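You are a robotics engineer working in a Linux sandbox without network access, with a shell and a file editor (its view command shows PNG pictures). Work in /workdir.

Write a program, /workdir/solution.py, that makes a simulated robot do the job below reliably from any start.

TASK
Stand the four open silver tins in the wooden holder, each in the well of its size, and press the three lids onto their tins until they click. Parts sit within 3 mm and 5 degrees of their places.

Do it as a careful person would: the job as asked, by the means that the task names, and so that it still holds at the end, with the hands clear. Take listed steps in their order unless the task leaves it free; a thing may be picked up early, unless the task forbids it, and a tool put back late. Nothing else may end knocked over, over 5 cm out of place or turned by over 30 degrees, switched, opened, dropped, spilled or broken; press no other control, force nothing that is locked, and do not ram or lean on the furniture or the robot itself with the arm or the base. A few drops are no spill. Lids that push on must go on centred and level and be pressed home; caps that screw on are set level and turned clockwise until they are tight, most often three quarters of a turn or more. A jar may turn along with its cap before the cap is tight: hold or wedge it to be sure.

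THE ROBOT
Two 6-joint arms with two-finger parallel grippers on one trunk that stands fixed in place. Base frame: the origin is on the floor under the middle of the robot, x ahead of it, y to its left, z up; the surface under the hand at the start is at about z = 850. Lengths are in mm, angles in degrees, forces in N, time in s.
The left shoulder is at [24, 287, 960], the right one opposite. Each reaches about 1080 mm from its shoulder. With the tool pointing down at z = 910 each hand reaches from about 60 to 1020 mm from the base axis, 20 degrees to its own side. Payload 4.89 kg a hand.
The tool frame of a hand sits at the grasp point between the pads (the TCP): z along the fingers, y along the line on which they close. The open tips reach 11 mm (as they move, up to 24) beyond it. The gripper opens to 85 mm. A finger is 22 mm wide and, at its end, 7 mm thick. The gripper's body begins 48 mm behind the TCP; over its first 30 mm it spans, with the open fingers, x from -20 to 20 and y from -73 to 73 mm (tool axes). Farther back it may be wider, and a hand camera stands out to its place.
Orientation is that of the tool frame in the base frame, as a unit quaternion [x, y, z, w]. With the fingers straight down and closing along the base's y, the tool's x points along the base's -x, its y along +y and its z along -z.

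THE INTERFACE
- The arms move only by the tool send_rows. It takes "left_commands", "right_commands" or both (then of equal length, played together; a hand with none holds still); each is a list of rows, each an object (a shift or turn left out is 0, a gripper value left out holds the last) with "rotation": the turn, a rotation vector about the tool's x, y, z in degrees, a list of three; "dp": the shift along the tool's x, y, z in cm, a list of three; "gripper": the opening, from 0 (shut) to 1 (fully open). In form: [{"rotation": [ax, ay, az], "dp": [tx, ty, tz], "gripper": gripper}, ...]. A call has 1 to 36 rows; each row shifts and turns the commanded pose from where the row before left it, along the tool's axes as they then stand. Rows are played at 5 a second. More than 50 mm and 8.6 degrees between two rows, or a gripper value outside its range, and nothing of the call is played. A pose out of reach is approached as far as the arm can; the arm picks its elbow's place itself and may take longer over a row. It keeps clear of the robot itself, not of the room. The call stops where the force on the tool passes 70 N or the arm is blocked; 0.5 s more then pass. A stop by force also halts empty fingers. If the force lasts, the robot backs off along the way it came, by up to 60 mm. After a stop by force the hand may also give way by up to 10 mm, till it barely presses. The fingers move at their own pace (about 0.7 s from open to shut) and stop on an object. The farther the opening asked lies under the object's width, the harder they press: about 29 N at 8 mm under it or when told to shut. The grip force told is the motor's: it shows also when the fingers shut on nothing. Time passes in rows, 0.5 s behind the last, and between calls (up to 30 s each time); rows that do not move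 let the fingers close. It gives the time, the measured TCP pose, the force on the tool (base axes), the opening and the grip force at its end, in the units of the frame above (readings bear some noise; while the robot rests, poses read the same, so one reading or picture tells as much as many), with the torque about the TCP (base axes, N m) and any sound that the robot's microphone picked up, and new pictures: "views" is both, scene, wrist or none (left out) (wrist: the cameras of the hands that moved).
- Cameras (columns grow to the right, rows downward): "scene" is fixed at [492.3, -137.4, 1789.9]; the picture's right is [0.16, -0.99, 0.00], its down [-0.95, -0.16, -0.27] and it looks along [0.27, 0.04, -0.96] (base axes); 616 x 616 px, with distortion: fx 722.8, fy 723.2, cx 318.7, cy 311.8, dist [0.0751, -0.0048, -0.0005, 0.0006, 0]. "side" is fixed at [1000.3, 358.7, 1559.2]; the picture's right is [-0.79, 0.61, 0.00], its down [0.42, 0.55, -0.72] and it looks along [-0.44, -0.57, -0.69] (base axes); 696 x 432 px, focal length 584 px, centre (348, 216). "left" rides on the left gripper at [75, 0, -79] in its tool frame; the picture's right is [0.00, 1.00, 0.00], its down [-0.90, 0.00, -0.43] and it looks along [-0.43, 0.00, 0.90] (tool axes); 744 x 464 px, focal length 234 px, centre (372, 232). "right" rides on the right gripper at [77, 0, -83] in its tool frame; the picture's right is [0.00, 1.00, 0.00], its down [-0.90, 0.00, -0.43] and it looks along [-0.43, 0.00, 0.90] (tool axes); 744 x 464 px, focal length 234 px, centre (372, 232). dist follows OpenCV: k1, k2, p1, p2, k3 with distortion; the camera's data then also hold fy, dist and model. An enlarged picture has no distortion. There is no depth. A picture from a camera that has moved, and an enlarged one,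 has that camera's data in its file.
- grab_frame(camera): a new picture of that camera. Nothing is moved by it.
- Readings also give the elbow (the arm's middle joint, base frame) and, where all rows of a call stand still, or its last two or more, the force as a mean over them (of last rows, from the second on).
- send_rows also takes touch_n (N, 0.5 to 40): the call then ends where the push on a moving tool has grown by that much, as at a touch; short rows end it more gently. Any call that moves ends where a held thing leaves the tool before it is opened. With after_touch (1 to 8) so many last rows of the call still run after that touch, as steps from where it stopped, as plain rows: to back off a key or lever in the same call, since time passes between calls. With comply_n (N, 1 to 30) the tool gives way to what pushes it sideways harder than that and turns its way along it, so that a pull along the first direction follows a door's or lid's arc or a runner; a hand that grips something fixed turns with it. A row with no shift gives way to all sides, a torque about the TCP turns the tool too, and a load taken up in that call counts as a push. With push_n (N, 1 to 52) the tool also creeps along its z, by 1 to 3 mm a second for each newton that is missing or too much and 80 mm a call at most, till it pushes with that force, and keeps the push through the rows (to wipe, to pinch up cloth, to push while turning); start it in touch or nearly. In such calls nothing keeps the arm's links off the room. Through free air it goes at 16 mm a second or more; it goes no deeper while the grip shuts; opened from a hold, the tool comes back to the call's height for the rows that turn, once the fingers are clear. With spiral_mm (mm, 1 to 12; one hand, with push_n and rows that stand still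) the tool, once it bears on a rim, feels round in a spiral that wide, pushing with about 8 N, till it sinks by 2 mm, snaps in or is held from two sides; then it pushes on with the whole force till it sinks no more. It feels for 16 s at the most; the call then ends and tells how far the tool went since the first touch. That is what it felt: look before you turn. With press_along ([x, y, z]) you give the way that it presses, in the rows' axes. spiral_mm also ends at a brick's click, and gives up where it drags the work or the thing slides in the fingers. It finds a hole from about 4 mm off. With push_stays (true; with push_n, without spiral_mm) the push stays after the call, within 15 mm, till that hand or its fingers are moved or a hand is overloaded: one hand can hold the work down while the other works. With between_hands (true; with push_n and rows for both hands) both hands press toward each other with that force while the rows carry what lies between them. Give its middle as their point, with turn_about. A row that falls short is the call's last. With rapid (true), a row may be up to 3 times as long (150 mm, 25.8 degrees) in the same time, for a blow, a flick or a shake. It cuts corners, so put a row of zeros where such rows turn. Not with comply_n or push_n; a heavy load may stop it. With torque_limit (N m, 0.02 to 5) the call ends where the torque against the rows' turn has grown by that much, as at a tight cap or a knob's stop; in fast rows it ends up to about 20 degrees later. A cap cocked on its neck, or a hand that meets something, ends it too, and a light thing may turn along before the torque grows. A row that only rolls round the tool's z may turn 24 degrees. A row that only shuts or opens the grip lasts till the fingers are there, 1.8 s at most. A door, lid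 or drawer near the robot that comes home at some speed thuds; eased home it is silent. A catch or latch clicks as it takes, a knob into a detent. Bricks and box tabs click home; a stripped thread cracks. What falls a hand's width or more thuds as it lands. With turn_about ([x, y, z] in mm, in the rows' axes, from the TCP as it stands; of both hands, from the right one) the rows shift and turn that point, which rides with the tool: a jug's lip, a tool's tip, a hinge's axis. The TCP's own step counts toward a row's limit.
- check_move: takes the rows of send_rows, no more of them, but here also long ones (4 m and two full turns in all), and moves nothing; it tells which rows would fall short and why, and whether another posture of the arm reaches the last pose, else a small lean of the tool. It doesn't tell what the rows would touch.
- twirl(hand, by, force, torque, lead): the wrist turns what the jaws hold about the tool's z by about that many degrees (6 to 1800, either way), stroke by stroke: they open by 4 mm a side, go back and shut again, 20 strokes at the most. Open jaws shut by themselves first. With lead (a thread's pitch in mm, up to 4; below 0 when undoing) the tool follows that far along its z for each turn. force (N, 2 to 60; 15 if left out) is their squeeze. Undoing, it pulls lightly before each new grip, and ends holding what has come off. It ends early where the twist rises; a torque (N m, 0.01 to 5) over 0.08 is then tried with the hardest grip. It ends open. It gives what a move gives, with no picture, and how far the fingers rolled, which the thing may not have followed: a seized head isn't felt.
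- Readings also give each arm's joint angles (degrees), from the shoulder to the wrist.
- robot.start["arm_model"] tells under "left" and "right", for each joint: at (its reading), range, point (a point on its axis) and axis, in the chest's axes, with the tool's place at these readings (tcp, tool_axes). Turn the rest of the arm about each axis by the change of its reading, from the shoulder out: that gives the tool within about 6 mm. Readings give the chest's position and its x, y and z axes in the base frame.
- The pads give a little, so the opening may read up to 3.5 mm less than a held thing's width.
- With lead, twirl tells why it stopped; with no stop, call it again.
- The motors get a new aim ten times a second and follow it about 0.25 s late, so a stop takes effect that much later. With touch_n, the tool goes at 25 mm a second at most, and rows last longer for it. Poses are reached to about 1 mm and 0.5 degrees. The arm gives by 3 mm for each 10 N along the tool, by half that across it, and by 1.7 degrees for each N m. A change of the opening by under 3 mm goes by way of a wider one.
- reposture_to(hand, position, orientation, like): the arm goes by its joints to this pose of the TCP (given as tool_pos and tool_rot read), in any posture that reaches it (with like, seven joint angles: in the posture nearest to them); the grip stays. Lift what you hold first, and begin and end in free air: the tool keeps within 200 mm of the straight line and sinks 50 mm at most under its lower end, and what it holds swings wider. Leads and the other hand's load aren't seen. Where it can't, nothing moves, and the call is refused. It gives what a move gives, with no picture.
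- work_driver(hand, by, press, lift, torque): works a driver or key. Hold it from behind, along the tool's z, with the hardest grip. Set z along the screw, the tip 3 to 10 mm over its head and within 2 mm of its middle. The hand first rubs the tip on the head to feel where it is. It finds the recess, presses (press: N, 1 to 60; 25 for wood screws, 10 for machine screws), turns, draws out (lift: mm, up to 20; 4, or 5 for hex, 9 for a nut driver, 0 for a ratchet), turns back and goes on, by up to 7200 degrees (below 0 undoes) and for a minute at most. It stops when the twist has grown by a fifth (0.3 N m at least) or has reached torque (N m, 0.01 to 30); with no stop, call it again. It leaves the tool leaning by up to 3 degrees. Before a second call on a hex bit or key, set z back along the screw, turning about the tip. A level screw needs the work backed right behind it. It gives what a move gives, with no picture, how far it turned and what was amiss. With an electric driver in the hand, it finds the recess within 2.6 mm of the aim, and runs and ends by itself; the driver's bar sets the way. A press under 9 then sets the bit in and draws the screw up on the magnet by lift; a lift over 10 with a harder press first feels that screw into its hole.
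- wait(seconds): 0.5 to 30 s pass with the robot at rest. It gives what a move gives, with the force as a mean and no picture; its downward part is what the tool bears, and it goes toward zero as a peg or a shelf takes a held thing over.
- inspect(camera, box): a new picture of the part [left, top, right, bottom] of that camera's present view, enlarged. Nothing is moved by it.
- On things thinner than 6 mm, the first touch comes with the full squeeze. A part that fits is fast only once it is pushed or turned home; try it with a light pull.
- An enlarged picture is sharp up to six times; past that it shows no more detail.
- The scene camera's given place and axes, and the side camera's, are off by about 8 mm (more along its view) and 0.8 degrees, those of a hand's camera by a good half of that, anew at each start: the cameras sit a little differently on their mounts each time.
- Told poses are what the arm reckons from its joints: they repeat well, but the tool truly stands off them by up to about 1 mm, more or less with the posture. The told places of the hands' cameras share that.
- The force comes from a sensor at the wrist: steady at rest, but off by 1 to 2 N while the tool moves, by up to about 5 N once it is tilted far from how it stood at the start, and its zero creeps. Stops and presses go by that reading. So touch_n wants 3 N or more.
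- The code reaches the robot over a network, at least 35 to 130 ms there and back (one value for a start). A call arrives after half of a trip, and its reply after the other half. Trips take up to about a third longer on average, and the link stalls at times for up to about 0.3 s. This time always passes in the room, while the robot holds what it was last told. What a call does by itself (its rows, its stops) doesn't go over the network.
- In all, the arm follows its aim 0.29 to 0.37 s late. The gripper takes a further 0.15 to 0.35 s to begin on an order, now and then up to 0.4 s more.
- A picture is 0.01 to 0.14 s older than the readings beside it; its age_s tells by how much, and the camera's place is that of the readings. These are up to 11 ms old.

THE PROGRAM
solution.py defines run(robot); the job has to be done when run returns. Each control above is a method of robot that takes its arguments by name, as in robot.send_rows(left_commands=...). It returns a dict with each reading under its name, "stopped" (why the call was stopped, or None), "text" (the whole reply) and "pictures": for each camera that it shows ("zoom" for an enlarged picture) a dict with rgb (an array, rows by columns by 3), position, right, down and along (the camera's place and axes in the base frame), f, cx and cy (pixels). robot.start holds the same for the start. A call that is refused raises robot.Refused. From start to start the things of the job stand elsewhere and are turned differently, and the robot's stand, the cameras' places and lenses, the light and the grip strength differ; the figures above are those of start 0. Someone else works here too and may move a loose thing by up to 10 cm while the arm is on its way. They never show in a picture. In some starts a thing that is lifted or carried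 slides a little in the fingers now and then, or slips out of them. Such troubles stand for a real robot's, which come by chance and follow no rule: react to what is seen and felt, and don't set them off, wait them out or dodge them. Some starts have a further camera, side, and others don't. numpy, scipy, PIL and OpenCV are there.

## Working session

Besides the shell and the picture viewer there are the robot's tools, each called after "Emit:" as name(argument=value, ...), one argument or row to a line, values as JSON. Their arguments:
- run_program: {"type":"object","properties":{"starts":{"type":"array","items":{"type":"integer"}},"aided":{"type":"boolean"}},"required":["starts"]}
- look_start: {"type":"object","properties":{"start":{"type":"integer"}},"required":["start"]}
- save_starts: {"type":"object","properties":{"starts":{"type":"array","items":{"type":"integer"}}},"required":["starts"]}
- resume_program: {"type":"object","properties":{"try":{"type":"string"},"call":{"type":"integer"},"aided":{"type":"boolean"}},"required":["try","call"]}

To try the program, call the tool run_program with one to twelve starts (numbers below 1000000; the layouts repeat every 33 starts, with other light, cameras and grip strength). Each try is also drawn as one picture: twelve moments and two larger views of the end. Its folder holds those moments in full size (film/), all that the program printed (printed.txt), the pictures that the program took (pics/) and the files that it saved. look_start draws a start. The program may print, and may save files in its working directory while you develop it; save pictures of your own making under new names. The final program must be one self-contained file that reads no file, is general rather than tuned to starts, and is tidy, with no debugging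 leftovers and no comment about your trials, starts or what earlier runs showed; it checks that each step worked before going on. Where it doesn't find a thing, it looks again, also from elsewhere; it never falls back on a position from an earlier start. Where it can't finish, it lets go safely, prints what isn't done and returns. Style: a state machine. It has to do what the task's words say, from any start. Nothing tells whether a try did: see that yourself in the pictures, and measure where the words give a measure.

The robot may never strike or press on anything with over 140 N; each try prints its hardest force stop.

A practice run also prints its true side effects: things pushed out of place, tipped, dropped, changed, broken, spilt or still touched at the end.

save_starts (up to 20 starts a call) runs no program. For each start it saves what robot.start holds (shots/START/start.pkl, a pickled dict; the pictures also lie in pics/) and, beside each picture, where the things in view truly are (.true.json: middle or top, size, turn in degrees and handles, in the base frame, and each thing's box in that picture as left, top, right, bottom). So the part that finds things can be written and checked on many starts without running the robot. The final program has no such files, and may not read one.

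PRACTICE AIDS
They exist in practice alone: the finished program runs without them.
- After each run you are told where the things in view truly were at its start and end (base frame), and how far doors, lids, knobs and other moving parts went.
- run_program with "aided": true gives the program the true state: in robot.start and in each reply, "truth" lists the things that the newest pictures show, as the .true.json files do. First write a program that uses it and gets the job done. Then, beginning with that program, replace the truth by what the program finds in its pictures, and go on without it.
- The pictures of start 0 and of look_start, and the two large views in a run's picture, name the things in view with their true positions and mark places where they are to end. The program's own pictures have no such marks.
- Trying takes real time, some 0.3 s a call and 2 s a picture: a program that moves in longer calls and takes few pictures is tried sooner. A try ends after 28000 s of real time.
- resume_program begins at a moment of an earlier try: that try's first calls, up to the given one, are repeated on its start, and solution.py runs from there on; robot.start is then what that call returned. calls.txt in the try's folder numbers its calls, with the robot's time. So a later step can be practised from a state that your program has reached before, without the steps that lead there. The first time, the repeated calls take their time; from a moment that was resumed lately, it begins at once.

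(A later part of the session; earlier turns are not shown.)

```bash
cd /workdir && ls && cat build.sh && wc -l src/*.py && cat src/a_vision.py
```

```text
build.sh
exp
mont.py
pics
runs
shots
solution.py
src
start0
#!/bin/bash
cd /workdir
cat src/[a-z]_*.py > solution.py
[ "$1" = dev ] && cat src/dev.py >> solution.py
[ -n "$2" ] && cat "$2" >> solution.py
python3 -c "import ast;ast.parse(open('solution.py').read())" && wc -l solution.py
  341 src/a_vision.py
  184 src/b_things.py
  226 src/c_arm.py
  193 src/d_plan.py
   74 src/dev.py
  364 src/e_job.py
 1382 total
"""Stand four open tins in their wells in the wooden holder and press the three lids on.

Everything is found with the hand cameras, which are first calibrated on the robot's own fingers.
Lengths are in mm, angles in degrees and forces in N; poses are in the base frame.
"""
import math
from collections import Counter
from contextlib import suppress
from dataclasses import dataclass, field, replace
from enum import Enum, auto
from functools import cached_property
from itertools import product

import cv2
import numpy as np
from scipy.ndimage import distance_transform_edt, gaussian_filter1d, map_coordinates
from scipy.optimize import least_squares, linear_sum_assignment
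from scipy.spatial.transform import Rotation

# ---------------------------------------------------------------------------------------------
# The things of the job
# ---------------------------------------------------------------------------------------------

TABLE_Z = 850.0
BOARD_Z = TABLE_Z + 12.0
HOLDER_Z = TABLE_Z + 22.0
WELL_FLOOR_Z = HOLDER_Z - 8.5
HOLDER_HALF = 72.0
WELL_PLAY = 0.9             # a well's radius less its tin's
LID_RISE = 1.0              # a lid that is home stands this far above its tin's rim
BOWL_RADIUS, BOWL_Z = 52.0, BOARD_Z + 56.0
MAGNET_Z = TABLE_Z + 46.0
UP = np.array([0.0, 0.0, 1.0])


@dataclass(frozen=True)
class Kind:
    size: str
    is_lid: bool
    radius: float           # where the fingers hold it
    height: float
    face_radius: float      # of the silver disc that it shows from above

    def __str__(self):
        return f"{self.size} {'lid' if self.is_lid else 'tin'}"


TINS = {"large": Kind("large", False, 26.7, 24.0, 26.6), "medium": Kind("medium", False, 20.2, 19.0, 20.0),
        "small": Kind("small", False, 16.7, 21.0, 16.4), "tiny": Kind("tiny", False, 13.4, 21.0, 13.1)}
LIDS = {"large": Kind("large", True, 28.4, 10.0, 27.4), "small": Kind("small", True, 18.3, 10.0, 17.2),
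        "tiny": Kind("tiny", True, 15.0, 10.0, 13.9)}
KINDS = [*TINS.values(), *LIDS.values()]
WELLS = {"large": (36.0, -36.0), "medium": (36.0, 36.0), "small": (-36.0, -36.0), "tiny": (-36.0, 36.0)}


@dataclass
class Part:
    """A tin or lid: its middle, and the axis that points up when it stands the right way."""
    kind: Kind
    centre: np.ndarray
    axis: np.ndarray = field(default_factory=UP.copy)
    misfit: float = 0.0

    @property
    def tilt(self):
        return angle_between(self.axis, UP)

    @property
    def top(self):
        return self.centre + self.axis * self.kind.height / 2

    @property
    def foot(self):
        return self.centre - self.axis * self.kind.height / 2

    @property
    def half_height(self):
        """How far it extends above and below its middle."""
        cos = abs(self.axis[2])
        return self.kind.height / 2 * cos + self.kind.radius * math.sqrt(max(0.0, 1 - cos * cos))

    def outline(self, margin=0.0):
        ring = circle(self.axis, 24) * (self.kind.radius + margin)
        return np.vstack([self.top + self.axis * margin + ring, self.foot - self.axis * margin + ring])

    def moved(self, rotation, shift):
        return replace(self, centre=rotation @ self.centre + shift, axis=rotation @ self.axis)


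@dataclass
class Holder:
    centre: np.ndarray      # of its top face
    yaw: float

    def place(self, xy):
        xy = np.asarray(xy, float)
        return self.centre + np.concatenate([xy, np.zeros(xy.shape[:-1] + (1,))], -1) @ turn(UP, self.yaw).T

    def well(self, size):
        return self.place(WELLS[size])

    def corners(self):
        return self.place(HOLDER_HALF * np.array([[1, 1], [-1, 1], [-1, -1], [1, -1]]))


# ---------------------------------------------------------------------------------------------
# Geometry
# ---------------------------------------------------------------------------------------------

def unit(v):
    return v / np.linalg.norm(v, axis=-1, keepdims=True)


def angle_between(a, b):
    return math.degrees(math.acos(np.clip(unit(a) @ unit(b), -1, 1)))


def turn(axis, degrees):
    return Rotation.from_rotvec(np.asarray(axis, float) * math.radians(degrees)).as_matrix()


def heading(degrees):
    return np.array([math.cos(math.radians(degrees)), math.sin(math.radians(degrees)), 0.0])


def bearing(v):
    return math.degrees(math.atan2(v[1], v[0]))


def wrap(degrees):
    return (degrees + 180.0) % 360.0 - 180.0


def flat_distance(a, b):
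    return math.hypot(a[0] - b[0], a[1] - b[1])


def square_to(axis):
    """Two unit vectors square to an axis (or to each of several axes)."""
    helper = np.where(np.abs(axis[..., 2:]) > 0.9, [0.0, 1.0, 0.0], UP)
    first = unit(np.cross(helper, axis))
    return first, np.cross(axis, first)


def circle(axis, count):
    first, second = square_to(axis)
    angles = np.linspace(0, 2 * np.pi, count, endpoint=False)[:, None]
    return np.cos(angles) * first + np.sin(angles) * second


def lattice(xs, ys, zs):
    return np.stack(np.meshgrid(xs, ys, zs, indexing="ij"), -1).reshape(-1, 3).astype(float)


def disc_kernel(diameter):
    return cv2.getStructuringElement(cv2.MORPH_ELLIPSE, (diameter, diameter))


# ---------------------------------------------------------------------------------------------
# Seeing
# ---------------------------------------------------------------------------------------------

SILVER = 0.33               # the tint of the tins; the table's is 0, the board's about 0.16, the holder's -0.27


class View:
    """A picture with its camera's pose. Its layers are tint (blue over red, against the table's)
    and light (brightness); both are logarithms, and NaN where the picture is hidden."""

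    def __init__(self, picture, origin, axes, table_tint=0.0):
        rgb = cv2.GaussianBlur(picture["rgb"].astype(np.float32), (0, 0), 1.0) + 8.0
        self.tint = np.log(rgb[..., 2] / rgb[..., 0]) - np.float32(table_tint)
        self.light = np.log(rgb.mean(2))
        self.origin, self.axes = origin, axes
        self.focal, self.middle = picture["f"], np.array([picture["cx"], picture["cy"]]) - 0.5

    def pixels(self, points):
        local = (points - self.origin) @ self.axes
        return self.middle + self.focal * local[..., :2] / np.maximum(local[..., 2:], 1.0)

    def sample(self, layer, points):
        px = self.pixels(points)
        return map_coordinates(layer, [px[..., 1], px[..., 0]], order=1, cval=np.nan)

    def sees(self, points):
        return np.isfinite(self.sample(self.tint, np.atleast_2d(points)))

    def hide(self, points):
        """Blank what lies behind the convex body that these points span."""
        mask = np.zeros(self.tint.shape, np.uint8)
        px = np.clip(self.pixels(points), -5000, 5000).round().astype(np.int32)
        cv2.fillConvexPoly(mask, cv2.convexHull(px), 1)
        self.tint[mask > 0] = self.light[mask > 0] = np.nan

    def onto(self, points, anchor, normal=UP):
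        """Slide points along their lines of sight onto a plane."""
        rays = points - self.origin
        return self.origin + rays * (((anchor - self.origin) @ normal) / (rays @ normal))[..., None]

    def edges(self, layer, points, outward, span, least):
        """Near each point, where the layer falls most steeply going outward; and whether that place
        could be seen and whether it has an edge of at least that slope per mm."""
        offsets = np.linspace(-span - 0.5, span + 0.5, 61)
        step = offsets[1] - offsets[0]
        profiles = self.sample(layer, points[:, None] + offsets[None, :, None] * outward[:, None])
        seen = np.isfinite(profiles).all(1)
        slopes = -gaussian_filter1d(np.nan_to_num(profiles), max(1.0, 0.25 / step), axis=1, order=1, mode="nearest")
        rows, best = np.arange(len(points)), slopes[:, 2:-2].argmax(1) + 2
        before, peak, after = slopes[rows, best - 1], slopes[rows, best], slopes[rows, best + 1]
        fine = np.clip(0.5 * (before - after) / np.minimum(before - 2 * peak + after, -1e-9), -1, 1)
        found = points + outward * (offsets[best] + step * fine)[:, None]
        return found, seen, seen & (peak / step > least)


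class Grid:
    """A rectangle of the table, seen from above."""

    def __init__(self, low, high, step):
        self.low, self.step = np.array(low, float), step
        self.xs, self.ys = (np.arange(a, b, step) for a, b in zip(low, high))
        self.shape = len(self.xs), len(self.ys)

    def points(self, z):
        return lattice(self.xs, self.ys, [z]).reshape(*self.shape, 3)

    def cells(self, points):
        index = np.round((points[..., :2] - self.low) / self.step).astype(int)
        return tuple(np.clip(index[..., k], 0, self.shape[k] - 1) for k in (0, 1))

    def mask(self, points):
        """The cells under the convex body that these points span."""
        mask = np.zeros(self.shape, np.uint8)
        corners = np.round((points[:, :2] - self.low) / self.step).astype(np.int32)[:, ::-1]
        cv2.fillConvexPoly(mask, cv2.convexHull(np.ascontiguousarray(corners)), 1)
        return mask > 0


WORK_AREA = Grid((380, -620), (1080, 560), 2.0)


def silver_share(view, grid, z):
    """From above: 0 on the ground around, 1 on bright metal, NaN where hidden."""
    tint = view.sample(view.tint, grid.points(z))
    hidden = ~np.isfinite(tint)
    filled = cv2.GaussianBlur(np.where(hidden, 0.0, tint).astype(np.float32), (0, 0), 0.6)
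    kernel = disc_kernel(int(72 / grid.step) | 1)
    lowest = cv2.erode(np.where(hidden, 1.0, cv2.medianBlur(filled, 5)).astype(np.float32), kernel)
    ground = np.clip(cv2.dilate(np.where(hidden, -1.0, lowest).astype(np.float32), kernel), 0.0, SILVER - 0.13)
    return np.where(hidden, np.nan, (filled - ground) / (SILVER - ground))


def silver_spots(view):
    """The middles (at a tin's height) and radii of the silver patches that could be a tin or lid."""
    z = BOARD_Z + 8
    mask = (np.nan_to_num(silver_share(view, WORK_AREA, z)) > 0.55).astype(np.uint8)
    mask = cv2.morphologyEx(cv2.morphologyEx(mask, cv2.MORPH_CLOSE, disc_kernel(3)), cv2.MORPH_OPEN, disc_kernel(3))
    depth = cv2.distanceTransform(mask, cv2.DIST_L2, 5) * WORK_AREA.step
    points, spots = WORK_AREA.points(z), []
    while depth.max() > 5.0:
        cell = np.unravel_index(depth.argmax(), depth.shape)
        radius = float(depth[cell])
        near = np.linalg.norm(points - points[cell], axis=-1) < 1.3 * radius + 5
        if radius < 35:
            spots.append((points[near & (mask > 0)].mean(0), radius))
        depth[near] = 0
    return spots


@dataclass
class Disc:
    centre: np.ndarray
    radius: float
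    axis: np.ndarray
    share: float            # how much of the outline that is in sight lies on the circle


def fit_disc(views, centre, radius, spans, free="xyr", axis=UP, hinge=None):
    """Fit a circle to the outline of a silver face. Free may name x, y, z, r and t (tilt about hinge)."""
    chosen = ["xyzrt".index(name) for name in free]
    state = np.array([*centre, radius, 0.0])

    def unpack(values):
        full = state.copy()
        full[chosen] = values
        return full[:3], full[3], axis if hinge is None else turn(hinge, full[4]) @ axis

    def misses(values, traces):
        middle, size, normal = unpack(values)
        return np.concatenate([np.linalg.norm(view.onto(points, middle, normal) - middle, axis=1) - size
                               for view, points in traces])

    for span in spans:
        middle, size, normal = unpack(state[chosen])
        outward, traces, in_sight = circle(normal, 72), [], 0
        for view in views:
            found, seen, good = view.edges(view.tint, middle + size * outward, outward, span, 0.02)
            if good.sum() < 24:
                return None
            traces.append((view, found[good]))
            in_sight += seen.sum()
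        fit = least_squares(misses, state[chosen], args=(traces,), loss="cauchy", f_scale=0.15 + 0.08 * span)
        state[chosen] = fit.x
        if not 8 < state[3] < 34 or np.linalg.norm(state[:3] - centre) > 30:
            return None
    tolerance = 0.25 + 0.0015 * np.linalg.norm(views[0].origin - state[:3])
    return Disc(*unpack(state[chosen]), float((np.abs(fit.fun) < tolerance).sum() / in_sight))


def roughness(views, disc):
    """How much the brightness varies along the radius near the edge: large for an open mouth."""
    outward = circle(disc.axis, 48)
    points = disc.centre + outward[:, None] * (disc.radius - np.linspace(1.0, 5.0, 9))[None, :, None]
    spread = np.concatenate([np.ptp(view.sample(view.light, points), axis=1) for view in views])
    return float(np.nanmedian(spread))


def meeting_point(first, a, second, b):
    """Where the lines of sight through a and b come closest, and the gap between them there."""
    u, v = unit(a - first.origin), unit(b - second.origin)
    s, t = np.linalg.lstsq(np.stack([u, -v], 1), second.origin - first.origin, rcond=None)[0]
    p, q = first.origin + s * u, second.origin + t * v
    return (p + q) / 2, float(np.linalg.norm(p - q))


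def silver_things(first, second):
    """Match the silver patches of two views: returns the level discs, and the places of the others."""
    discs, others, partners = [], [], silver_spots(second)
    for a, radius in silver_spots(first):
        matches = [meeting_point(first, a, second, b) for b, _ in partners]
        matches = [(gap, point) for point, gap in matches if gap < 7 and TABLE_Z - 15 < point[2] < TABLE_Z + 65]
        if not matches:
            continue
        point = min(matches, key=lambda match: match[0])[1]
        fits = [fit_disc([first, second], point, start, (5.0, 2.5, 1.5), "xyzr") for start in (radius, radius + 4)]
        disc = max(filter(None, fits), key=lambda fit: fit.share, default=None)
        if disc and disc.share > 0.7:
            if all(flat_distance(disc.centre, other.centre) > 5 for other in discs):
                discs.append(disc)
        else:
            others.append(point)
    return discs, others
```

```bash
cd /workdir && cat src/b_things.py
```

```text
def resting_heights(kind, place, holder):
    """The heights at which the underside of a level part can rest at a place."""
    if not holder or np.abs((place - holder.centre) @ turn(UP, holder.yaw))[:2].max() > HOLDER_HALF:
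        return [TABLE_Z, BOARD_Z]
    heights = [HOLDER_Z]
    for size, tin in TINS.items():
        miss = flat_distance(place, holder.well(size))
        if miss < tin.radius - kind.radius + 6:
            heights.append(WELL_FLOOR_Z)
        if miss < tin.radius and kind.is_lid:
            heights.append(WELL_FLOOR_Z + tin.height + (LID_RISE - kind.height if size == kind.size else 0.0))
    return heights


def level_parts(views, disc, holder):
    """What a level disc could be, each with its misfit: any tin or lid, either way up."""
    openness = (roughness(views, disc) - 0.3) / 0.06
    for kind, upright in product(KINDS, (True, False)):
        is_open = upright != kind.is_lid
        radius = kind.face_radius if upright else kind.radius - (0.0 if is_open else 1.0)
        tops = np.add(resting_heights(kind, disc.centre, holder), kind.height)
        top = tops[np.abs(tops - disc.centre[2]).argmin()]
        misfit = (((disc.radius - radius) / 0.6) ** 2 + ((top - disc.centre[2]) / 3.0) ** 2
                  + min(9.0, max(0.0, 1 - openness if is_open else 1 + openness) ** 2) + (0.0 if upright else 3.0))
        face = np.mean([view.onto(disc.centre, UP * top) for view in views], axis=0)
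        yield Part(kind, face - UP * kind.height / 2, UP if upright else -UP, misfit)


def surface(kind, centres, axes):
    """For each pose of a part, points on it with their normals, areas, and whether they lie in its opening."""
    angles = np.linspace(0, 2 * np.pi, 20, endpoint=False)
    ring = np.stack([np.cos(angles), np.sin(angles), np.zeros(20)], 1)
    points = [ring * kind.radius + UP * kind.height * z for z in (-0.375, -0.125, 0.125, 0.375)]
    normals, areas = [ring] * 4, [np.pi * kind.radius * kind.height / 40] * 4
    for end in (1, -1):
        points += [ring * kind.radius * math.sqrt(share) + UP * end * kind.height / 2 for share in (0.17, 0.5, 0.83)]
        normals += [np.tile(UP * end, (20, 1))] * 3
        areas += [np.pi * kind.radius ** 2 / 60] * 3
    points, normals = np.vstack(points), np.vstack(normals)
    frames = np.stack([*square_to(axes), axes], 1)
    opening = normals[:, 2] == (-1 if kind.is_lid else 1)
    return centres[:, None] + points @ frames, normals @ frames, np.repeat(areas, 20), opening


def metal_and_shade(view, grid, z):
    """From above: how silver each spot is, and how much it looks like the dark inside of a tin."""
    share = silver_share(view, grid, z)
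    silver = np.clip(np.minimum(share, (2.6 - share) / 0.6), 0.0, 1.0)
    light = view.sample(view.light, grid.points(z))
    return np.stack([silver, silver * np.clip((np.nanmedian(light) - light - 0.35) / 0.4, 0.0, 1.0)], -1)


def fit_tipped(views, kind, place):
    """Find the pose of a part that isn't level. Its walls are mirrors: they look silver where they
    reflect the ceiling and like wood where they reflect the table. Its opening is dark."""
    grid = Grid(place[:2] - 90, place[:2] + 90, 1.0)
    maps = [metal_and_shade(view, grid, place[2]) for view in views]

    def likeness(centres, axes):
        points, normals, areas, opening = surface(kind, centres, axes)
        total = -10 * np.maximum(0.0, TABLE_Z - 3 - points[..., 2].min(1)) ** 2
        for view, looks in zip(views, maps):
            sight = unit(points - view.origin)
            facing = np.maximum(0.0, -np.sum(sight * normals, -1))
            skyward = np.clip((sight[..., 2] + 2 * facing * normals[..., 2] + 0.3) / 0.5, 0, 1)
            expected = np.where(opening[:, None], [1.0, 0.8], [0.25, 0.1] + skyward[..., None] * [0.7, 0.0])
            seen = looks[grid.cells(view.onto(points, place))]
            total += np.nansum(areas * facing * np.sum(expected * (2 * seen - expected), -1), axis=1)
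        return total

    random = np.random.default_rng(1)
    centres, axes = place + random.normal(0, 4, (1500, 3)), unit(random.normal(size=(1500, 3)))
    for spread in (1.0, 0.8, 0.6, 0.45, 0.3, 0.2, 0.15, 0.1):
        best = np.argsort(-likeness(centres, axes))[:50].repeat(10)
        centres = centres[best] + random.normal(0, 2.5 * spread, (500, 3))
        axes = unit(axes[best] + random.normal(0, 0.2 * spread, (500, 3)))
    scores = likeness(centres, axes)
    part, explicable = Part(kind, centres[scores.argmax()], axes[scores.argmax()]), 1.0
    for view, looks in zip(views, maps):
        around = np.linalg.norm(grid.points(place[2]) - view.onto(part.centre, place), axis=-1) < kind.radius + 20
        explicable += np.nansum(looks[around & (looks[..., 0] > 0.3)] ** 2) * unit(view.origin - place)[2]
    return replace(part, misfit=1 - scores.max() / explicable)


def holder_outline(view, holder):
    """Points on the holder's silhouette, with their outward directions. A side in sight ends at the table."""
    along = np.linspace(-0.85, 0.85, 18)[:, None] * HOLDER_HALF
    points, outward = [], []
    for side in range(4):
        normal, tangent = heading(holder.yaw + 90 * side), heading(holder.yaw + 90 * side + 90)
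        middle = holder.centre + normal * HOLDER_HALF
        if (view.origin - middle) @ normal > 0:
            middle[2] = TABLE_Z
        points.append(middle + along * tangent)
        outward.append(np.tile(normal, (len(along), 1)))
    return np.vstack(points), np.vstack(outward)


def well_contrast(views, holder):
    """How well the wells' rims show where this pose of the holder has them."""
    outward, contrast = circle(UP, 48), []
    for size, tin in TINS.items():
        radii = tin.radius + WELL_PLAY + np.linspace(-2.5, 2.5, 6)
        points = holder.well(size) + outward[:, None] * radii[None, :, None]
        contrast += [np.ptp(view.sample(view.light, points), axis=1) for view in views]
    return float(np.nanmean(contrast))


def find_holder(views):
    """Find the orange square, and turn it by quarters till the wells match."""
    points = WORK_AREA.points(HOLDER_Z)
    orange = np.all([view.sample(view.tint, points) < -0.13 for view in views], axis=0).astype(np.uint8)
    orange = cv2.morphologyEx(cv2.morphologyEx(orange, cv2.MORPH_CLOSE, disc_kernel(3)), cv2.MORPH_OPEN, disc_kernel(5))
    for contour in cv2.findContours(orange, cv2.RETR_EXTERNAL, cv2.CHAIN_APPROX_NONE)[0]:
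        (column, row), sides, angle = cv2.minAreaRect(contour)
        if np.abs(np.array(sides) * WORK_AREA.step - 2 * HOLDER_HALF).max() < 14:
            centre = np.array([*(WORK_AREA.low + np.array([row, column]) * WORK_AREA.step), HOLDER_Z])
            holder = fit_holder(views, Holder(centre, -angle), (8.0, 3.0)) or Holder(centre, -angle)
            turns = [replace(holder, yaw=wrap(holder.yaw + 90 * k)) for k in range(4)]
            return max(turns, key=lambda turned: well_contrast(views, turned))
    return None


def fit_holder(views, holder, spans):
    """Refine the holder's pose on its silhouette against the table."""
    for span in spans:
        found, outward = [], []
        for view in views:
            points, normals = holder_outline(view, holder)
            edge, _, good = view.edges(-view.tint, points, normals, span, 0.02)
            found.append(edge[good])
            outward.append(normals[good])
        found, outward = np.vstack(found), np.vstack(outward)
        if len(found) < 16 or np.linalg.eigvalsh(outward[:, :2].T @ outward[:, :2])[0] < 6:
            return None

        def misses(change):
            normals = outward @ turn(UP, change[2]).T
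            return np.sum((found - holder.centre - [*change[:2], 0.0]) * normals, axis=1) - HOLDER_HALF

        fit = least_squares(misses, np.zeros(3), loss="cauchy", f_scale=0.2 + 0.1 * span)
        holder = Holder(holder.centre + [*fit.x[:2], 0.0], holder.yaw + fit.x[2])
    return holder if np.median(np.abs(fit.fun)) < 1.5 else None


def find_bowls(views):
    """The middles of the glass bowls, found by the thin dark line of their rims."""
    points = WORK_AREA.points(BOWL_Z)
    size = int(BOWL_RADIUS / WORK_AREA.step) + 2
    offsets = np.hypot(*np.mgrid[-size:size + 1, -size:size + 1]) * WORK_AREA.step
    ring = (np.abs(offsets - BOWL_RADIUS) < WORK_AREA.step / 2).astype(np.float32)
    lines, seen = [], []
    for view in views:
        light = view.sample(view.light, points)
        dark = cv2.morphologyEx(np.nan_to_num(light).astype(np.float32), cv2.MORPH_BLACKHAT, disc_kernel(5))
        lines.append(cv2.dilate(((dark > 0.25) & np.isfinite(light)).astype(np.float32), disc_kernel(3)))
        seen.append(np.isfinite(light).astype(np.float32))
    hits, in_sight = (cv2.filter2D(np.mean(maps, axis=0), -1, ring / ring.sum()) for maps in (lines, seen))
    share, bowls = hits / np.maximum(in_sight, 0.4), []
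    while share.max() > 0.75:
        bowls.append(points[np.unravel_index(share.argmax(), share.shape)])
        share[np.linalg.norm(points - bowls[-1], axis=-1) < 1.5 * BOWL_RADIUS] = 0
    return bowls


def ground_heights(views):
    """A height map of what lies about: bare table, flat things such as the board, and the red magnet."""
    tints = np.array([view.sample(view.tint, WORK_AREA.points(BOARD_Z)) for view in views])
    lights = np.array([view.sample(view.light, WORK_AREA.points(BOARD_Z)) for view in views])
    hidden = np.isnan(tints)
    unlike_table = (np.abs(tints) > 0.1) | (lights < np.nanmedian(lights) - 0.9)
    covered = (unlike_table | hidden).all(0) & ~hidden.all(0)
    heights = np.where(cv2.medianBlur(covered.astype(np.uint8), 3), BOARD_Z, TABLE_Z)
    red = np.all([view.sample(view.tint, WORK_AREA.points(MAGNET_Z - 8)) < -0.6 for view in views], axis=0)
    red = cv2.dilate(cv2.morphologyEx(red.astype(np.uint8), cv2.MORPH_OPEN, disc_kernel(5)), disc_kernel(7))
    return np.where(hidden.all(0), np.nan, np.where(red, MAGNET_Z, heights))


def study_part(views, kinds, place):
    """Which of these parts lies at a place, and how; None if it is none of them."""
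    part = min((fit_tipped(views, kind, place) for kind in kinds), key=lambda part: part.misfit, default=None)
    return part if part and part.misfit < 0.35 else None
```

```bash
cd /workdir && cat src/c_arm.py src/d_plan.py
```

```text
# ---------------------------------------------------------------------------------------------
# The arms
# ---------------------------------------------------------------------------------------------

FULL_OPENING = 85.0
PAD_HALF = 11.0
ARM_SPAN, WRIST_OFFSET, WRIST_LINK, HAND_LENGTH = 806.0, 127.0, 100.0, 242.0
CAMERA_AT = np.array([76.7, 0.0, -83.0])
CAMERA_AXES = np.array([[0.0, 1.0, 0.0], [-0.9031, 0.0, -0.4295], [-0.4295, 0.0, 0.9031]]).T

# Edges of one fully open finger in the tool frame: two ends, and the direction off the finger.
FINGER_EDGES = np.array([[[9.3, 44.0, 10.1], [9.3, 48.5, 10.1], [0, 0, 1]],
                         [[-11.6, 43.2, 5.0], [-11.6, 43.2, -22.0], [0, -1, 0]],
                         [[6.0, 43.2, 11.75], [-6.0, 43.2, 11.75], [0, -1, 0]],
                         [[11.0, 49.56, 6.5], [11.0, 49.56, 2.0], [0, 1, 0]]])


class Setback(Exception):
    """A step didn't go as planned."""


@dataclass(frozen=True)
class Pose:
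    """A hand's pose. At yaw 0 the camera is on the robot's side; a positive lean points the fingers away from it."""
    position: np.ndarray
    yaw: float = 0.0
    lean: float = 0.0

    @cached_property
    def rotation(self):
        return turn(UP, self.yaw) @ turn([0, 1, 0], -self.lean) @ np.diag([-1.0, 1.0, -1.0])

    def place(self, points):
        return self.position + points @ self.rotation.T

    def shifted(self, shift):
        return replace(self, position=self.position + shift)

    def raised(self, height):
        return self.shifted(UP * height)

    def toward(self, other, share):
        return Pose(self.position + (other.position - self.position) * share,
                    self.yaw + (other.yaw - self.yaw) * share, self.lean + (other.lean - self.lean) * share)

    def bringing(self, point, target):
        """The pose, turned like this one, that has a point of the tool frame at the target."""
        return replace(self, position=target - self.rotation @ point)


def tip_depth(opening):
    """How far the fingertips reach beyond the TCP."""
    return float(np.interp(opening, [0, 15, 28, 36, 45, 57, 70, 85], [24.1, 24.6, 24.1, 23.2, 22, 19.8, 16.4, 11]))


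def finger_blocks(opening, tip):
    """Pads, their backings and the linkages, as blocks of points in the tool frame."""
    for side in (1, -1):
        inner = side * opening / 2
        yield lattice(np.linspace(-PAD_HALF, PAD_HALF, 5), inner + side * np.array([0, 3.5, 7]), [tip, tip - 35])
        yield lattice([-9, 0, 9], inner + side * np.array([7, 14]), [tip - 8, tip - 20, tip - 35])
        yield lattice([-20, 0, 20], inner + side * np.array([5, 18, 31]), [tip - 35, -48])


def hand_points(opening, tip):
    """Points on the outside of the whole hand, in the tool frame."""
    body = lattice([-20, 0, 20], np.linspace(-60, 60, 9), [-48, -65])
    wrist = lattice([-42, 0, 42], np.linspace(-45, 45, 7), [-80, -110, -140])
    camera = CAMERA_AT + lattice([-24, -8, 8, 24], [-24, 0, 24], [4, -26]) @ CAMERA_AXES.T
    return np.vstack([*finger_blocks(opening, tip), body, wrist, camera])


def fingertip_pixels(grey):
    """The ends of the two dark fingers that rise from the bottom corners of the picture."""
    dark = cv2.morphologyEx((grey < 0.62 * np.median(grey[:150])).astype(np.uint8), cv2.MORPH_OPEN, np.ones((9, 9)))
    labels, third, tips = cv2.connectedComponents(dark)[1], grey.shape[1] // 3, []
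    for corner, first_column in ((3, 0), (-4, 2 * third)):
        finger = ((labels == labels[-4, corner]) & (dark > 0))[:, first_column:first_column + third]
        wide = np.flatnonzero(finger[:-3].sum(1) > 20)
        if not len(wide):
            raise Setback("the fingers don't show in the picture")
        tips.append([first_column + np.flatnonzero(finger[wide[0]:wide[0] + 3].any(0)).mean(), wide[0]])
    return np.array(tips)


def calibrate_camera(picture):
    """The camera's true place and axes in the tool frame, from a picture of the open fingers."""
    view = View(picture, CAMERA_AT, CAMERA_AXES)
    grey = np.exp(view.light) - 8.0
    edges = np.concatenate([FINGER_EDGES * [1, -1, 1], FINGER_EDGES])
    tips = fingertip_pixels(grey)

    def mount(change):
        view.origin = CAMERA_AT + change[:3]
        view.axes = CAMERA_AXES @ Rotation.from_rotvec(np.radians(change[3:])).as_matrix()

    def tip_misses(shift):
        mount(np.append(shift, np.zeros(3)))
        return (view.pixels(edges[[0, 4], :2].mean(1)) - tips).ravel()

    def edge_misses(change, traces):
        mount(change)
        misses = [change[3:] / 0.45]
        for (first, last), trace in zip(view.pixels(edges[:, :2]), traces):
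            misses.append((trace - first) @ unit((last - first)[::-1] * [1, -1]) / 0.6)
        return np.concatenate(misses)

    change = np.append(least_squares(tip_misses, np.zeros(3)).x, np.zeros(3))
    for span in (2.5, 1.2):
        mount(change)
        traces = []
        for first, last, outward in edges:
            found, _, good = view.edges(-grey, np.linspace(first, last, 16), np.tile(outward, (16, 1)), span, 10.0)
            traces.append(view.pixels(found[good]))
        fit = least_squares(edge_misses, change, args=(traces,), loss="soft_l1")
        change = fit.x
    if len(fit.fun) < 70 or np.median(np.abs(fit.fun)) > 1.5 or np.linalg.norm(change[:3]) > 35:
        raise Setback("the fingers' edges don't fit")
    mount(change)
    return view.origin, view.axes, float(np.median(view.tint[:150]))


class Arm:
    """One arm with its hand and camera. Moves are reckoned from the measured pose."""

    def __init__(self, robot, name):
        self.robot, self.name = robot, name
        self.side = 1 if name == "left" else -1
        self.base = np.add(robot.start["chest position"], robot.start["arm_model"][name]["point"][0])
        self.lens = robot.start["pictures"][name]
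        self.camera_at, self.camera_axes, self.table_tint = CAMERA_AT, CAMERA_AXES, None
        self.held = None            # the part in the fingers, in the tool frame
        self.clicked = False
        self.read(robot.start)

    def read(self, reply):
        self.position = np.array(reply[f"{self.name}_tool_pos"], float)
        self.rotation = Rotation.from_quat(reply[f"{self.name}_tool_rot"]).as_matrix()
        self.width = float(reply[f"{self.name}_width"])
        self.clicked |= "snap" in str(reply.get("heard"))

    @property
    def pose(self):
        yaw, fingers = wrap(bearing(self.rotation[:, 1]) - 90), self.rotation[:, 2]
        return Pose(self.position, yaw, math.degrees(math.atan2(fingers @ heading(yaw), -fingers[2])))

    @property
    def load(self):
        return self.held.moved(self.rotation, self.position)

    def hold(self, part):
        self.held = part.moved(self.rotation.T, -self.rotation.T @ self.position)

    def azimuth(self, point):
        """The direction in which the arm stretches when its wrist is over a point."""
        span = max(flat_distance(point, self.base), WRIST_OFFSET)
        return bearing(point - self.base) + self.side * math.degrees(math.asin(WRIST_OFFSET / span))

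    def reaches(self, pose):
        wrist = pose.place(-UP * HAND_LENGTH)
        azimuth = self.azimuth(wrist)
        joint = wrist - WRIST_LINK * unit(np.cross(pose.rotation[:, 2], heading(azimuth + 90))) - self.base
        return 250 < math.hypot(joint @ heading(azimuth), joint[2]) < ARM_SPAN and abs(pose.yaw - azimuth) < 150

    def send(self, rows, **settings):
        """Play rows; returns whether they were stopped early."""
        reply = self.robot.send_rows(**{f"{self.name}_commands": rows}, **settings)
        self.read(reply)
        if self.held and self.width < 2 * self.held.kind.radius - 5:
            self.held = None
            raise Setback("it slipped out of the fingers")
        return bool(reply["stopped"])

    def rows_to(self, target, step):
        start, position, rotation, rows = self.pose, self.position, self.rotation, []
        swing = math.hypot(target.yaw - start.yaw, target.lean - start.lean)
        count = min(34, math.ceil(max(np.linalg.norm(target.position - position) / step, swing / 7.5, 1)))
        for k in range(count):
            pose = start.toward(target, (k + 1) / count)
            rows.append({"dp": (rotation.T @ (pose.position - position) / 10).tolist(),
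                         "rotation": np.degrees(Rotation.from_matrix(rotation.T @ pose.rotation).as_rotvec()).tolist()})
            position, rotation = pose.position, pose.rotation
        return rows

    def move(self, target, step=45.0, opening=None):
        rows = self.rows_to(target, step) + [{"dp": [0, 0, 0]}] * 2
        if opening is not None:
            rows[0]["gripper"] = min(1.0, opening / FULL_OPENING)
        if self.send(rows) and np.linalg.norm(self.position - target.position) > 12:
            raise Setback(f"the {self.name} arm was stopped on its way")

    def feel(self, target, step, force=4.0):
        """Move slowly, and stop at a touch; returns whether there was one."""
        return self.send(self.rows_to(target, step) + [{"dp": [0, 0, 0]}], touch_n=force)

    def work_in(self, force):
        """Feel round for the opening below, and push the held part down into it."""
        self.send([{"dp": [0, 0, 0]}] * 3, push_n=force, spiral_mm=4, press_along=(self.rotation.T @ -UP).tolist())

    def grip(self, opening):
        self.held = None
        self.send([{"gripper": min(1.0, opening / FULL_OPENING)}] * 2)

    def picture(self, point, half_width):
        """An enlarged picture around a point of the tool frame; the half width is in pixels."""
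        size = np.array(self.lens["rgb"].shape[1::-1])
        local = (point - self.camera_at) @ self.camera_axes
        half = np.clip(half_width, size[0] / 12, size[0] / 2) * size / size[0]
        middle = np.clip(size / 2 + self.lens["f"] * local[:2] / local[2], half, size - half)
        box = np.round([*(middle - half), *(middle + half)]).astype(int).tolist()
        return self.robot.inspect(camera=self.name, box=box)["pictures"]["zoom"]

    def calibrate(self):
        self.camera_at, self.camera_axes, self.table_tint = calibrate_camera(self.picture(-8 * UP, 150))

    def look(self, target, extent):
        """A view that shows this far to each side of the target, with the fingers blanked."""
        point = self.rotation.T @ (target - self.position)
        picture = self.picture(point, self.lens["f"] * extent / np.linalg.norm(point - self.camera_at))
        view = View(picture, self.position + self.rotation @ self.camera_at, self.rotation @ self.camera_axes,
                    self.table_tint)
        for block in finger_blocks(self.width, tip_depth(self.width) + 0.5):
            view.hide(self.position + (block * [1.1, 1.0, 1.0]) @ self.rotation.T)
        return view


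# ---------------------------------------------------------------------------------------------
# What is known of the table, and planning on it
# ---------------------------------------------------------------------------------------------

UNKNOWN_MISFIT = 12.0       # a sighting that fits worse than this isn't taken for a part
TRAVEL_Z = TABLE_Z + 50.0   # nothing travels lower than this
HOVER = 45.0
FREE_TABLE = np.array([560.0, 0.0, TABLE_Z])
YAWS = np.arange(-110.0, 111.0, 10.0)


@dataclass
class Sighting:
    """Something silver, and the parts that it could be. It has none if it isn't a level disc."""
    place: np.ndarray
    options: list = field(default_factory=list)

    def as_kind(self, kind):
        return min((part for part in self.options if part.kind == kind), key=lambda part: part.misfit, default=None)


class Obstacles:
    """A height map, widened by several margins."""
    WEIGHTS = {2: 30.0, 4: 6.0, 8: 2.0, 14: 0.5}

    def __init__(self, heights):
        self.heights = heights.astype(np.float32)
        self.widened = {margin: cv2.dilate(self.heights, disc_kernel(int(2 * margin / WORK_AREA.step) + 1))
                        for margin in self.WEIGHTS}

    def crowding(self, points):
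        """A cost for coming near to things; infinite for running deep into one."""
        cells = WORK_AREA.cells(points)
        if (self.heights[cells] - points[:, 2]).max() > 11:
            return math.inf
        return sum(weight * math.sqrt(np.clip(self.widened[margin][cells] + 1 - points[:, 2], 0, 4).sum() / 8)
                   for margin, weight in self.WEIGHTS.items())

    def lift(self, points):
        """How much higher the points have to be to travel safely."""
        return float((np.maximum(self.widened[14][WORK_AREA.cells(points)] + 10, TRAVEL_Z) - points[:, 2]).max())

    def free_spot(self):
        room = cv2.distanceTransform((self.heights <= TABLE_Z).astype(np.uint8), cv2.DIST_L2, 5) * WORK_AREA.step
        points = WORK_AREA.points(TABLE_Z)
        worth = np.minimum(room, 100) - 0.3 * np.linalg.norm(points - FREE_TABLE, axis=-1)
        return points[np.unravel_index(worth.argmax(), worth.shape)]


class Scene:
    def __init__(self):
        self.holder, self.bowls, self.sightings = None, [], []
        self.ground = np.full(WORK_AREA.shape, np.nan)

    def update(self, views):
        """Replace what was known of the area that a pair of views shows."""
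        def in_sight(place):
            return all(view.sees(place + circle(UP, 8) * 32).all() for view in views)

        self.holder = find_holder(views) or self.holder
        discs, others = silver_things(*views)
        fresh = [Sighting(disc.centre, list(level_parts(views, disc, self.holder))) for disc in discs]
        fresh += [Sighting(place) for place in others]
        kept = [old for old in self.sightings if not in_sight(old.place)]
        self.sightings = kept + [new for new in fresh if all(flat_distance(new.place, old.place) > 15 for old in kept)]
        bowls = find_bowls(views)
        self.bowls = bowls + [old for old in self.bowls if all(flat_distance(old, new) > 110 for new in bowls)]
        for sighting in self.sightings:
            for view in views:
                view.hide(self.body(sighting).outline(4.0))
        heights = ground_heights(views)
        self.ground = np.where(np.isnan(heights), self.ground, heights)

    @staticmethod
    def body(sighting):
        guess = Part(TINS["small"], sighting.place)
        return min(sighting.options, key=lambda part: part.misfit, default=guess)

    def note(self, part):
        self.forget(part.centre)
        self.sightings.append(Sighting(part.centre, [replace(part, misfit=0.0)]))

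    def forget(self, place):
        self.sightings = [old for old in self.sightings if flat_distance(old.place, place) > 20]

    def parts(self):
        """The likeliest way to share out the sightings among the tins and lids."""
        table = [[sighting.as_kind(kind) for sighting in self.sightings] for kind in KINDS]
        costs = np.array([[min(part.misfit if part else math.inf, UNKNOWN_MISFIT) for part in row] for row in table])
        return {KINDS[k]: table[k][s] for k, s in zip(*linear_sum_assignment(costs)) if costs[k, s] < UNKNOWN_MISFIT}

    def odd_places(self):
        """Where something silver lies that may be a tipped part."""
        known = [part.centre for part in self.parts().values()]
        return [sighting.place for sighting in self.sightings
                if all(flat_distance(sighting.place, place) > 12 for place in known)
                and all(flat_distance(sighting.place, bowl) > BOWL_RADIUS for bowl in self.bowls)]

    def obstacles(self, without=None):
        """Everything that is known to stand about, but for the thing at one place. What hasn't been seen is tall."""
        gap, nearest = distance_transform_edt(np.isnan(self.ground), return_indices=True)
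        heights = np.where(gap * WORK_AREA.step < 45, self.ground[tuple(nearest)], BOWL_Z)
        bodies = [bowl + circle(UP, 24) * (BOWL_RADIUS + 3) for bowl in self.bowls]
        bodies += [self.holder.corners()] if self.holder else []
        bodies += [self.body(sighting).outline() for sighting in self.sightings
                   if without is None or flat_distance(sighting.place, without) > 15]
        for body in bodies:
            heights = np.where(WORK_AREA.mask(body), np.maximum(heights, body[:, 2].max()), heights)
        return Obstacles(np.nan_to_num(heights, nan=BOWL_Z))


@dataclass
class Plan:
    """How to move a part: straight to its goal, or else to the free table."""
    arm: Arm
    grasp: Pose
    release: Pose
    opening: float
    direct: bool
    cost: float


def choose_hold(kind, tilt, stands):
    """Where the part's middle is to lie in the tool frame, and how long the pads' contact with it is then.

    The tilt is that of its axis against the fingers. Each stand is a lean of the hand with the height of the
    part's middle above the ground there, which the pads' corners have to clear."""
    middles = lattice(np.arange(-8, 8.5), [0], np.arange(-10, 12, 0.5))
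    for lean, height in stands:
        up = Pose(UP, 0, lean).rotation.T @ UP
        middles = middles[height - middles @ up - PAD_HALF * abs(up[0]) >= 2.0]
    if not len(middles):
        return None, 0.0
    axis = np.array([math.sin(math.radians(tilt)), 0, -math.cos(math.radians(tilt))])
    line = middles[:, None] + np.linspace(-0.5, 0.5, 31)[:, None] * kind.height * axis
    contact = np.clip(np.minimum(PAD_HALF - np.abs(line[..., 0]), -line[..., 2]) / 4, 0, 1).mean(1) * kind.height
    best = (np.minimum(contact, 14) - 0.1 * np.abs(middles[:, 0]) + 0.05 * middles[:, 2]).argmax()
    return middles[best] + UP * tip_depth(2 * kind.radius), float(contact[best])


def best_pose(arm, hold, centre, yaws, lean, hand, obstacles):
    """The yaw with the most room at which the arm can have its hold at this centre, with its cost."""
    choices = [(math.inf, None)]
    for yaw in yaws:
        pose = Pose(centre, yaw, lean).bringing(hold, centre)
        if arm.reaches(pose) and arm.reaches(pose.raised(HOVER)):
            choices.append((obstacles.crowding(pose.place(hand)) + 0.015 * abs(yaw - arm.azimuth(centre)), pose))
    return min(choices, key=lambda choice: choice[0])


def ways_to_turn(part):
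    """The ways to take a part: its tilt in the hand's plane before and after, the yaws, and a cost."""
    if part.tilt < 12:
        return [(0.0, 0.0, YAWS, 0.0)]
    if part.tilt > 168:
        return [(180.0, 90.0, YAWS, 0.0)]
    sides = [(part.tilt, wrap(bearing(part.axis) + 180)), (-part.tilt, bearing(part.axis))]
    return [(tilt, math.copysign(end, tilt), [yaw], cost) for tilt, yaw in sides if abs(yaw) <= 125
            for end, cost in ((max(0.0, abs(tilt) - 90) if abs(tilt) < 105 else 90.0, 0.0), (90.0, 60.0))]


def plan_move(arms, part, goal, obstacles):
    """The best plan that brings an upright part to its goal or, failing that, nearer to it."""
    kind, spot, plans = part.kind, obstacles.free_spot(), []
    opening = 2 * kind.radius + (10 if part.tilt < 12 else 16)
    hand = hand_points(opening, tip_depth(2 * kind.radius))
    above_holder = goal[2] - HOLDER_Z
    in_well = abs(part.centre[2] - part.half_height - WELL_FLOOR_Z) < 1
    above_ground = part.centre[2] - HOLDER_Z if in_well else part.half_height
    for tilt, end_tilt, yaws, cost in ways_to_turn(part):
        resting = Part(kind, spot, turn([0, 1, 0], end_tilt) @ UP).half_height
        ends = [(spot + UP * resting, resting, False)] + ([(goal, above_holder, True)] if tilt == 0 else [])
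        swing = tilt - end_tilt
        leans = np.arange(0, 17, 2) if tilt == 0 else np.arange(max(-50, swing - 50), min(42, swing + 42) + 1, 6)
        for lean, (end, above_end, direct) in product(leans, ends):
            hold, contact = choose_hold(kind, tilt - lean, [(lean, above_ground), (lean - swing, above_end)])
            for arm in arms if contact > 2.0 else []:
                grasp_cost, grasp = best_pose(arm, hold, part.centre, yaws, lean, hand, obstacles)
                release_cost, release = best_pose(arm, hold, end, YAWS, lean - swing, hand, obstacles)
                leaning = (lean ** 2 + (lean - swing) ** 2) / 60
                total = cost + grasp_cost + release_cost + leaning + (0 if direct else 25) + max(0, 5 - contact)
                if total < math.inf:
                    plans.append(Plan(arm, grasp, release, opening, direct, total))
    return min(plans, key=lambda plan: plan.cost, default=None)


def vantage(arm, target, distance, swing=0.0, sideways=0.0):
    """The most upright pose that points the fingers at a target from this far off, or None."""
    yaw = float(np.clip(arm.azimuth(target), -35, 35)) + swing
    poses = (Pose(target, yaw, lean).bringing(np.array([0, sideways, distance]), target) for lean in range(0, 40, 2))
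    return next(filter(arm.reaches, poses), None)
```

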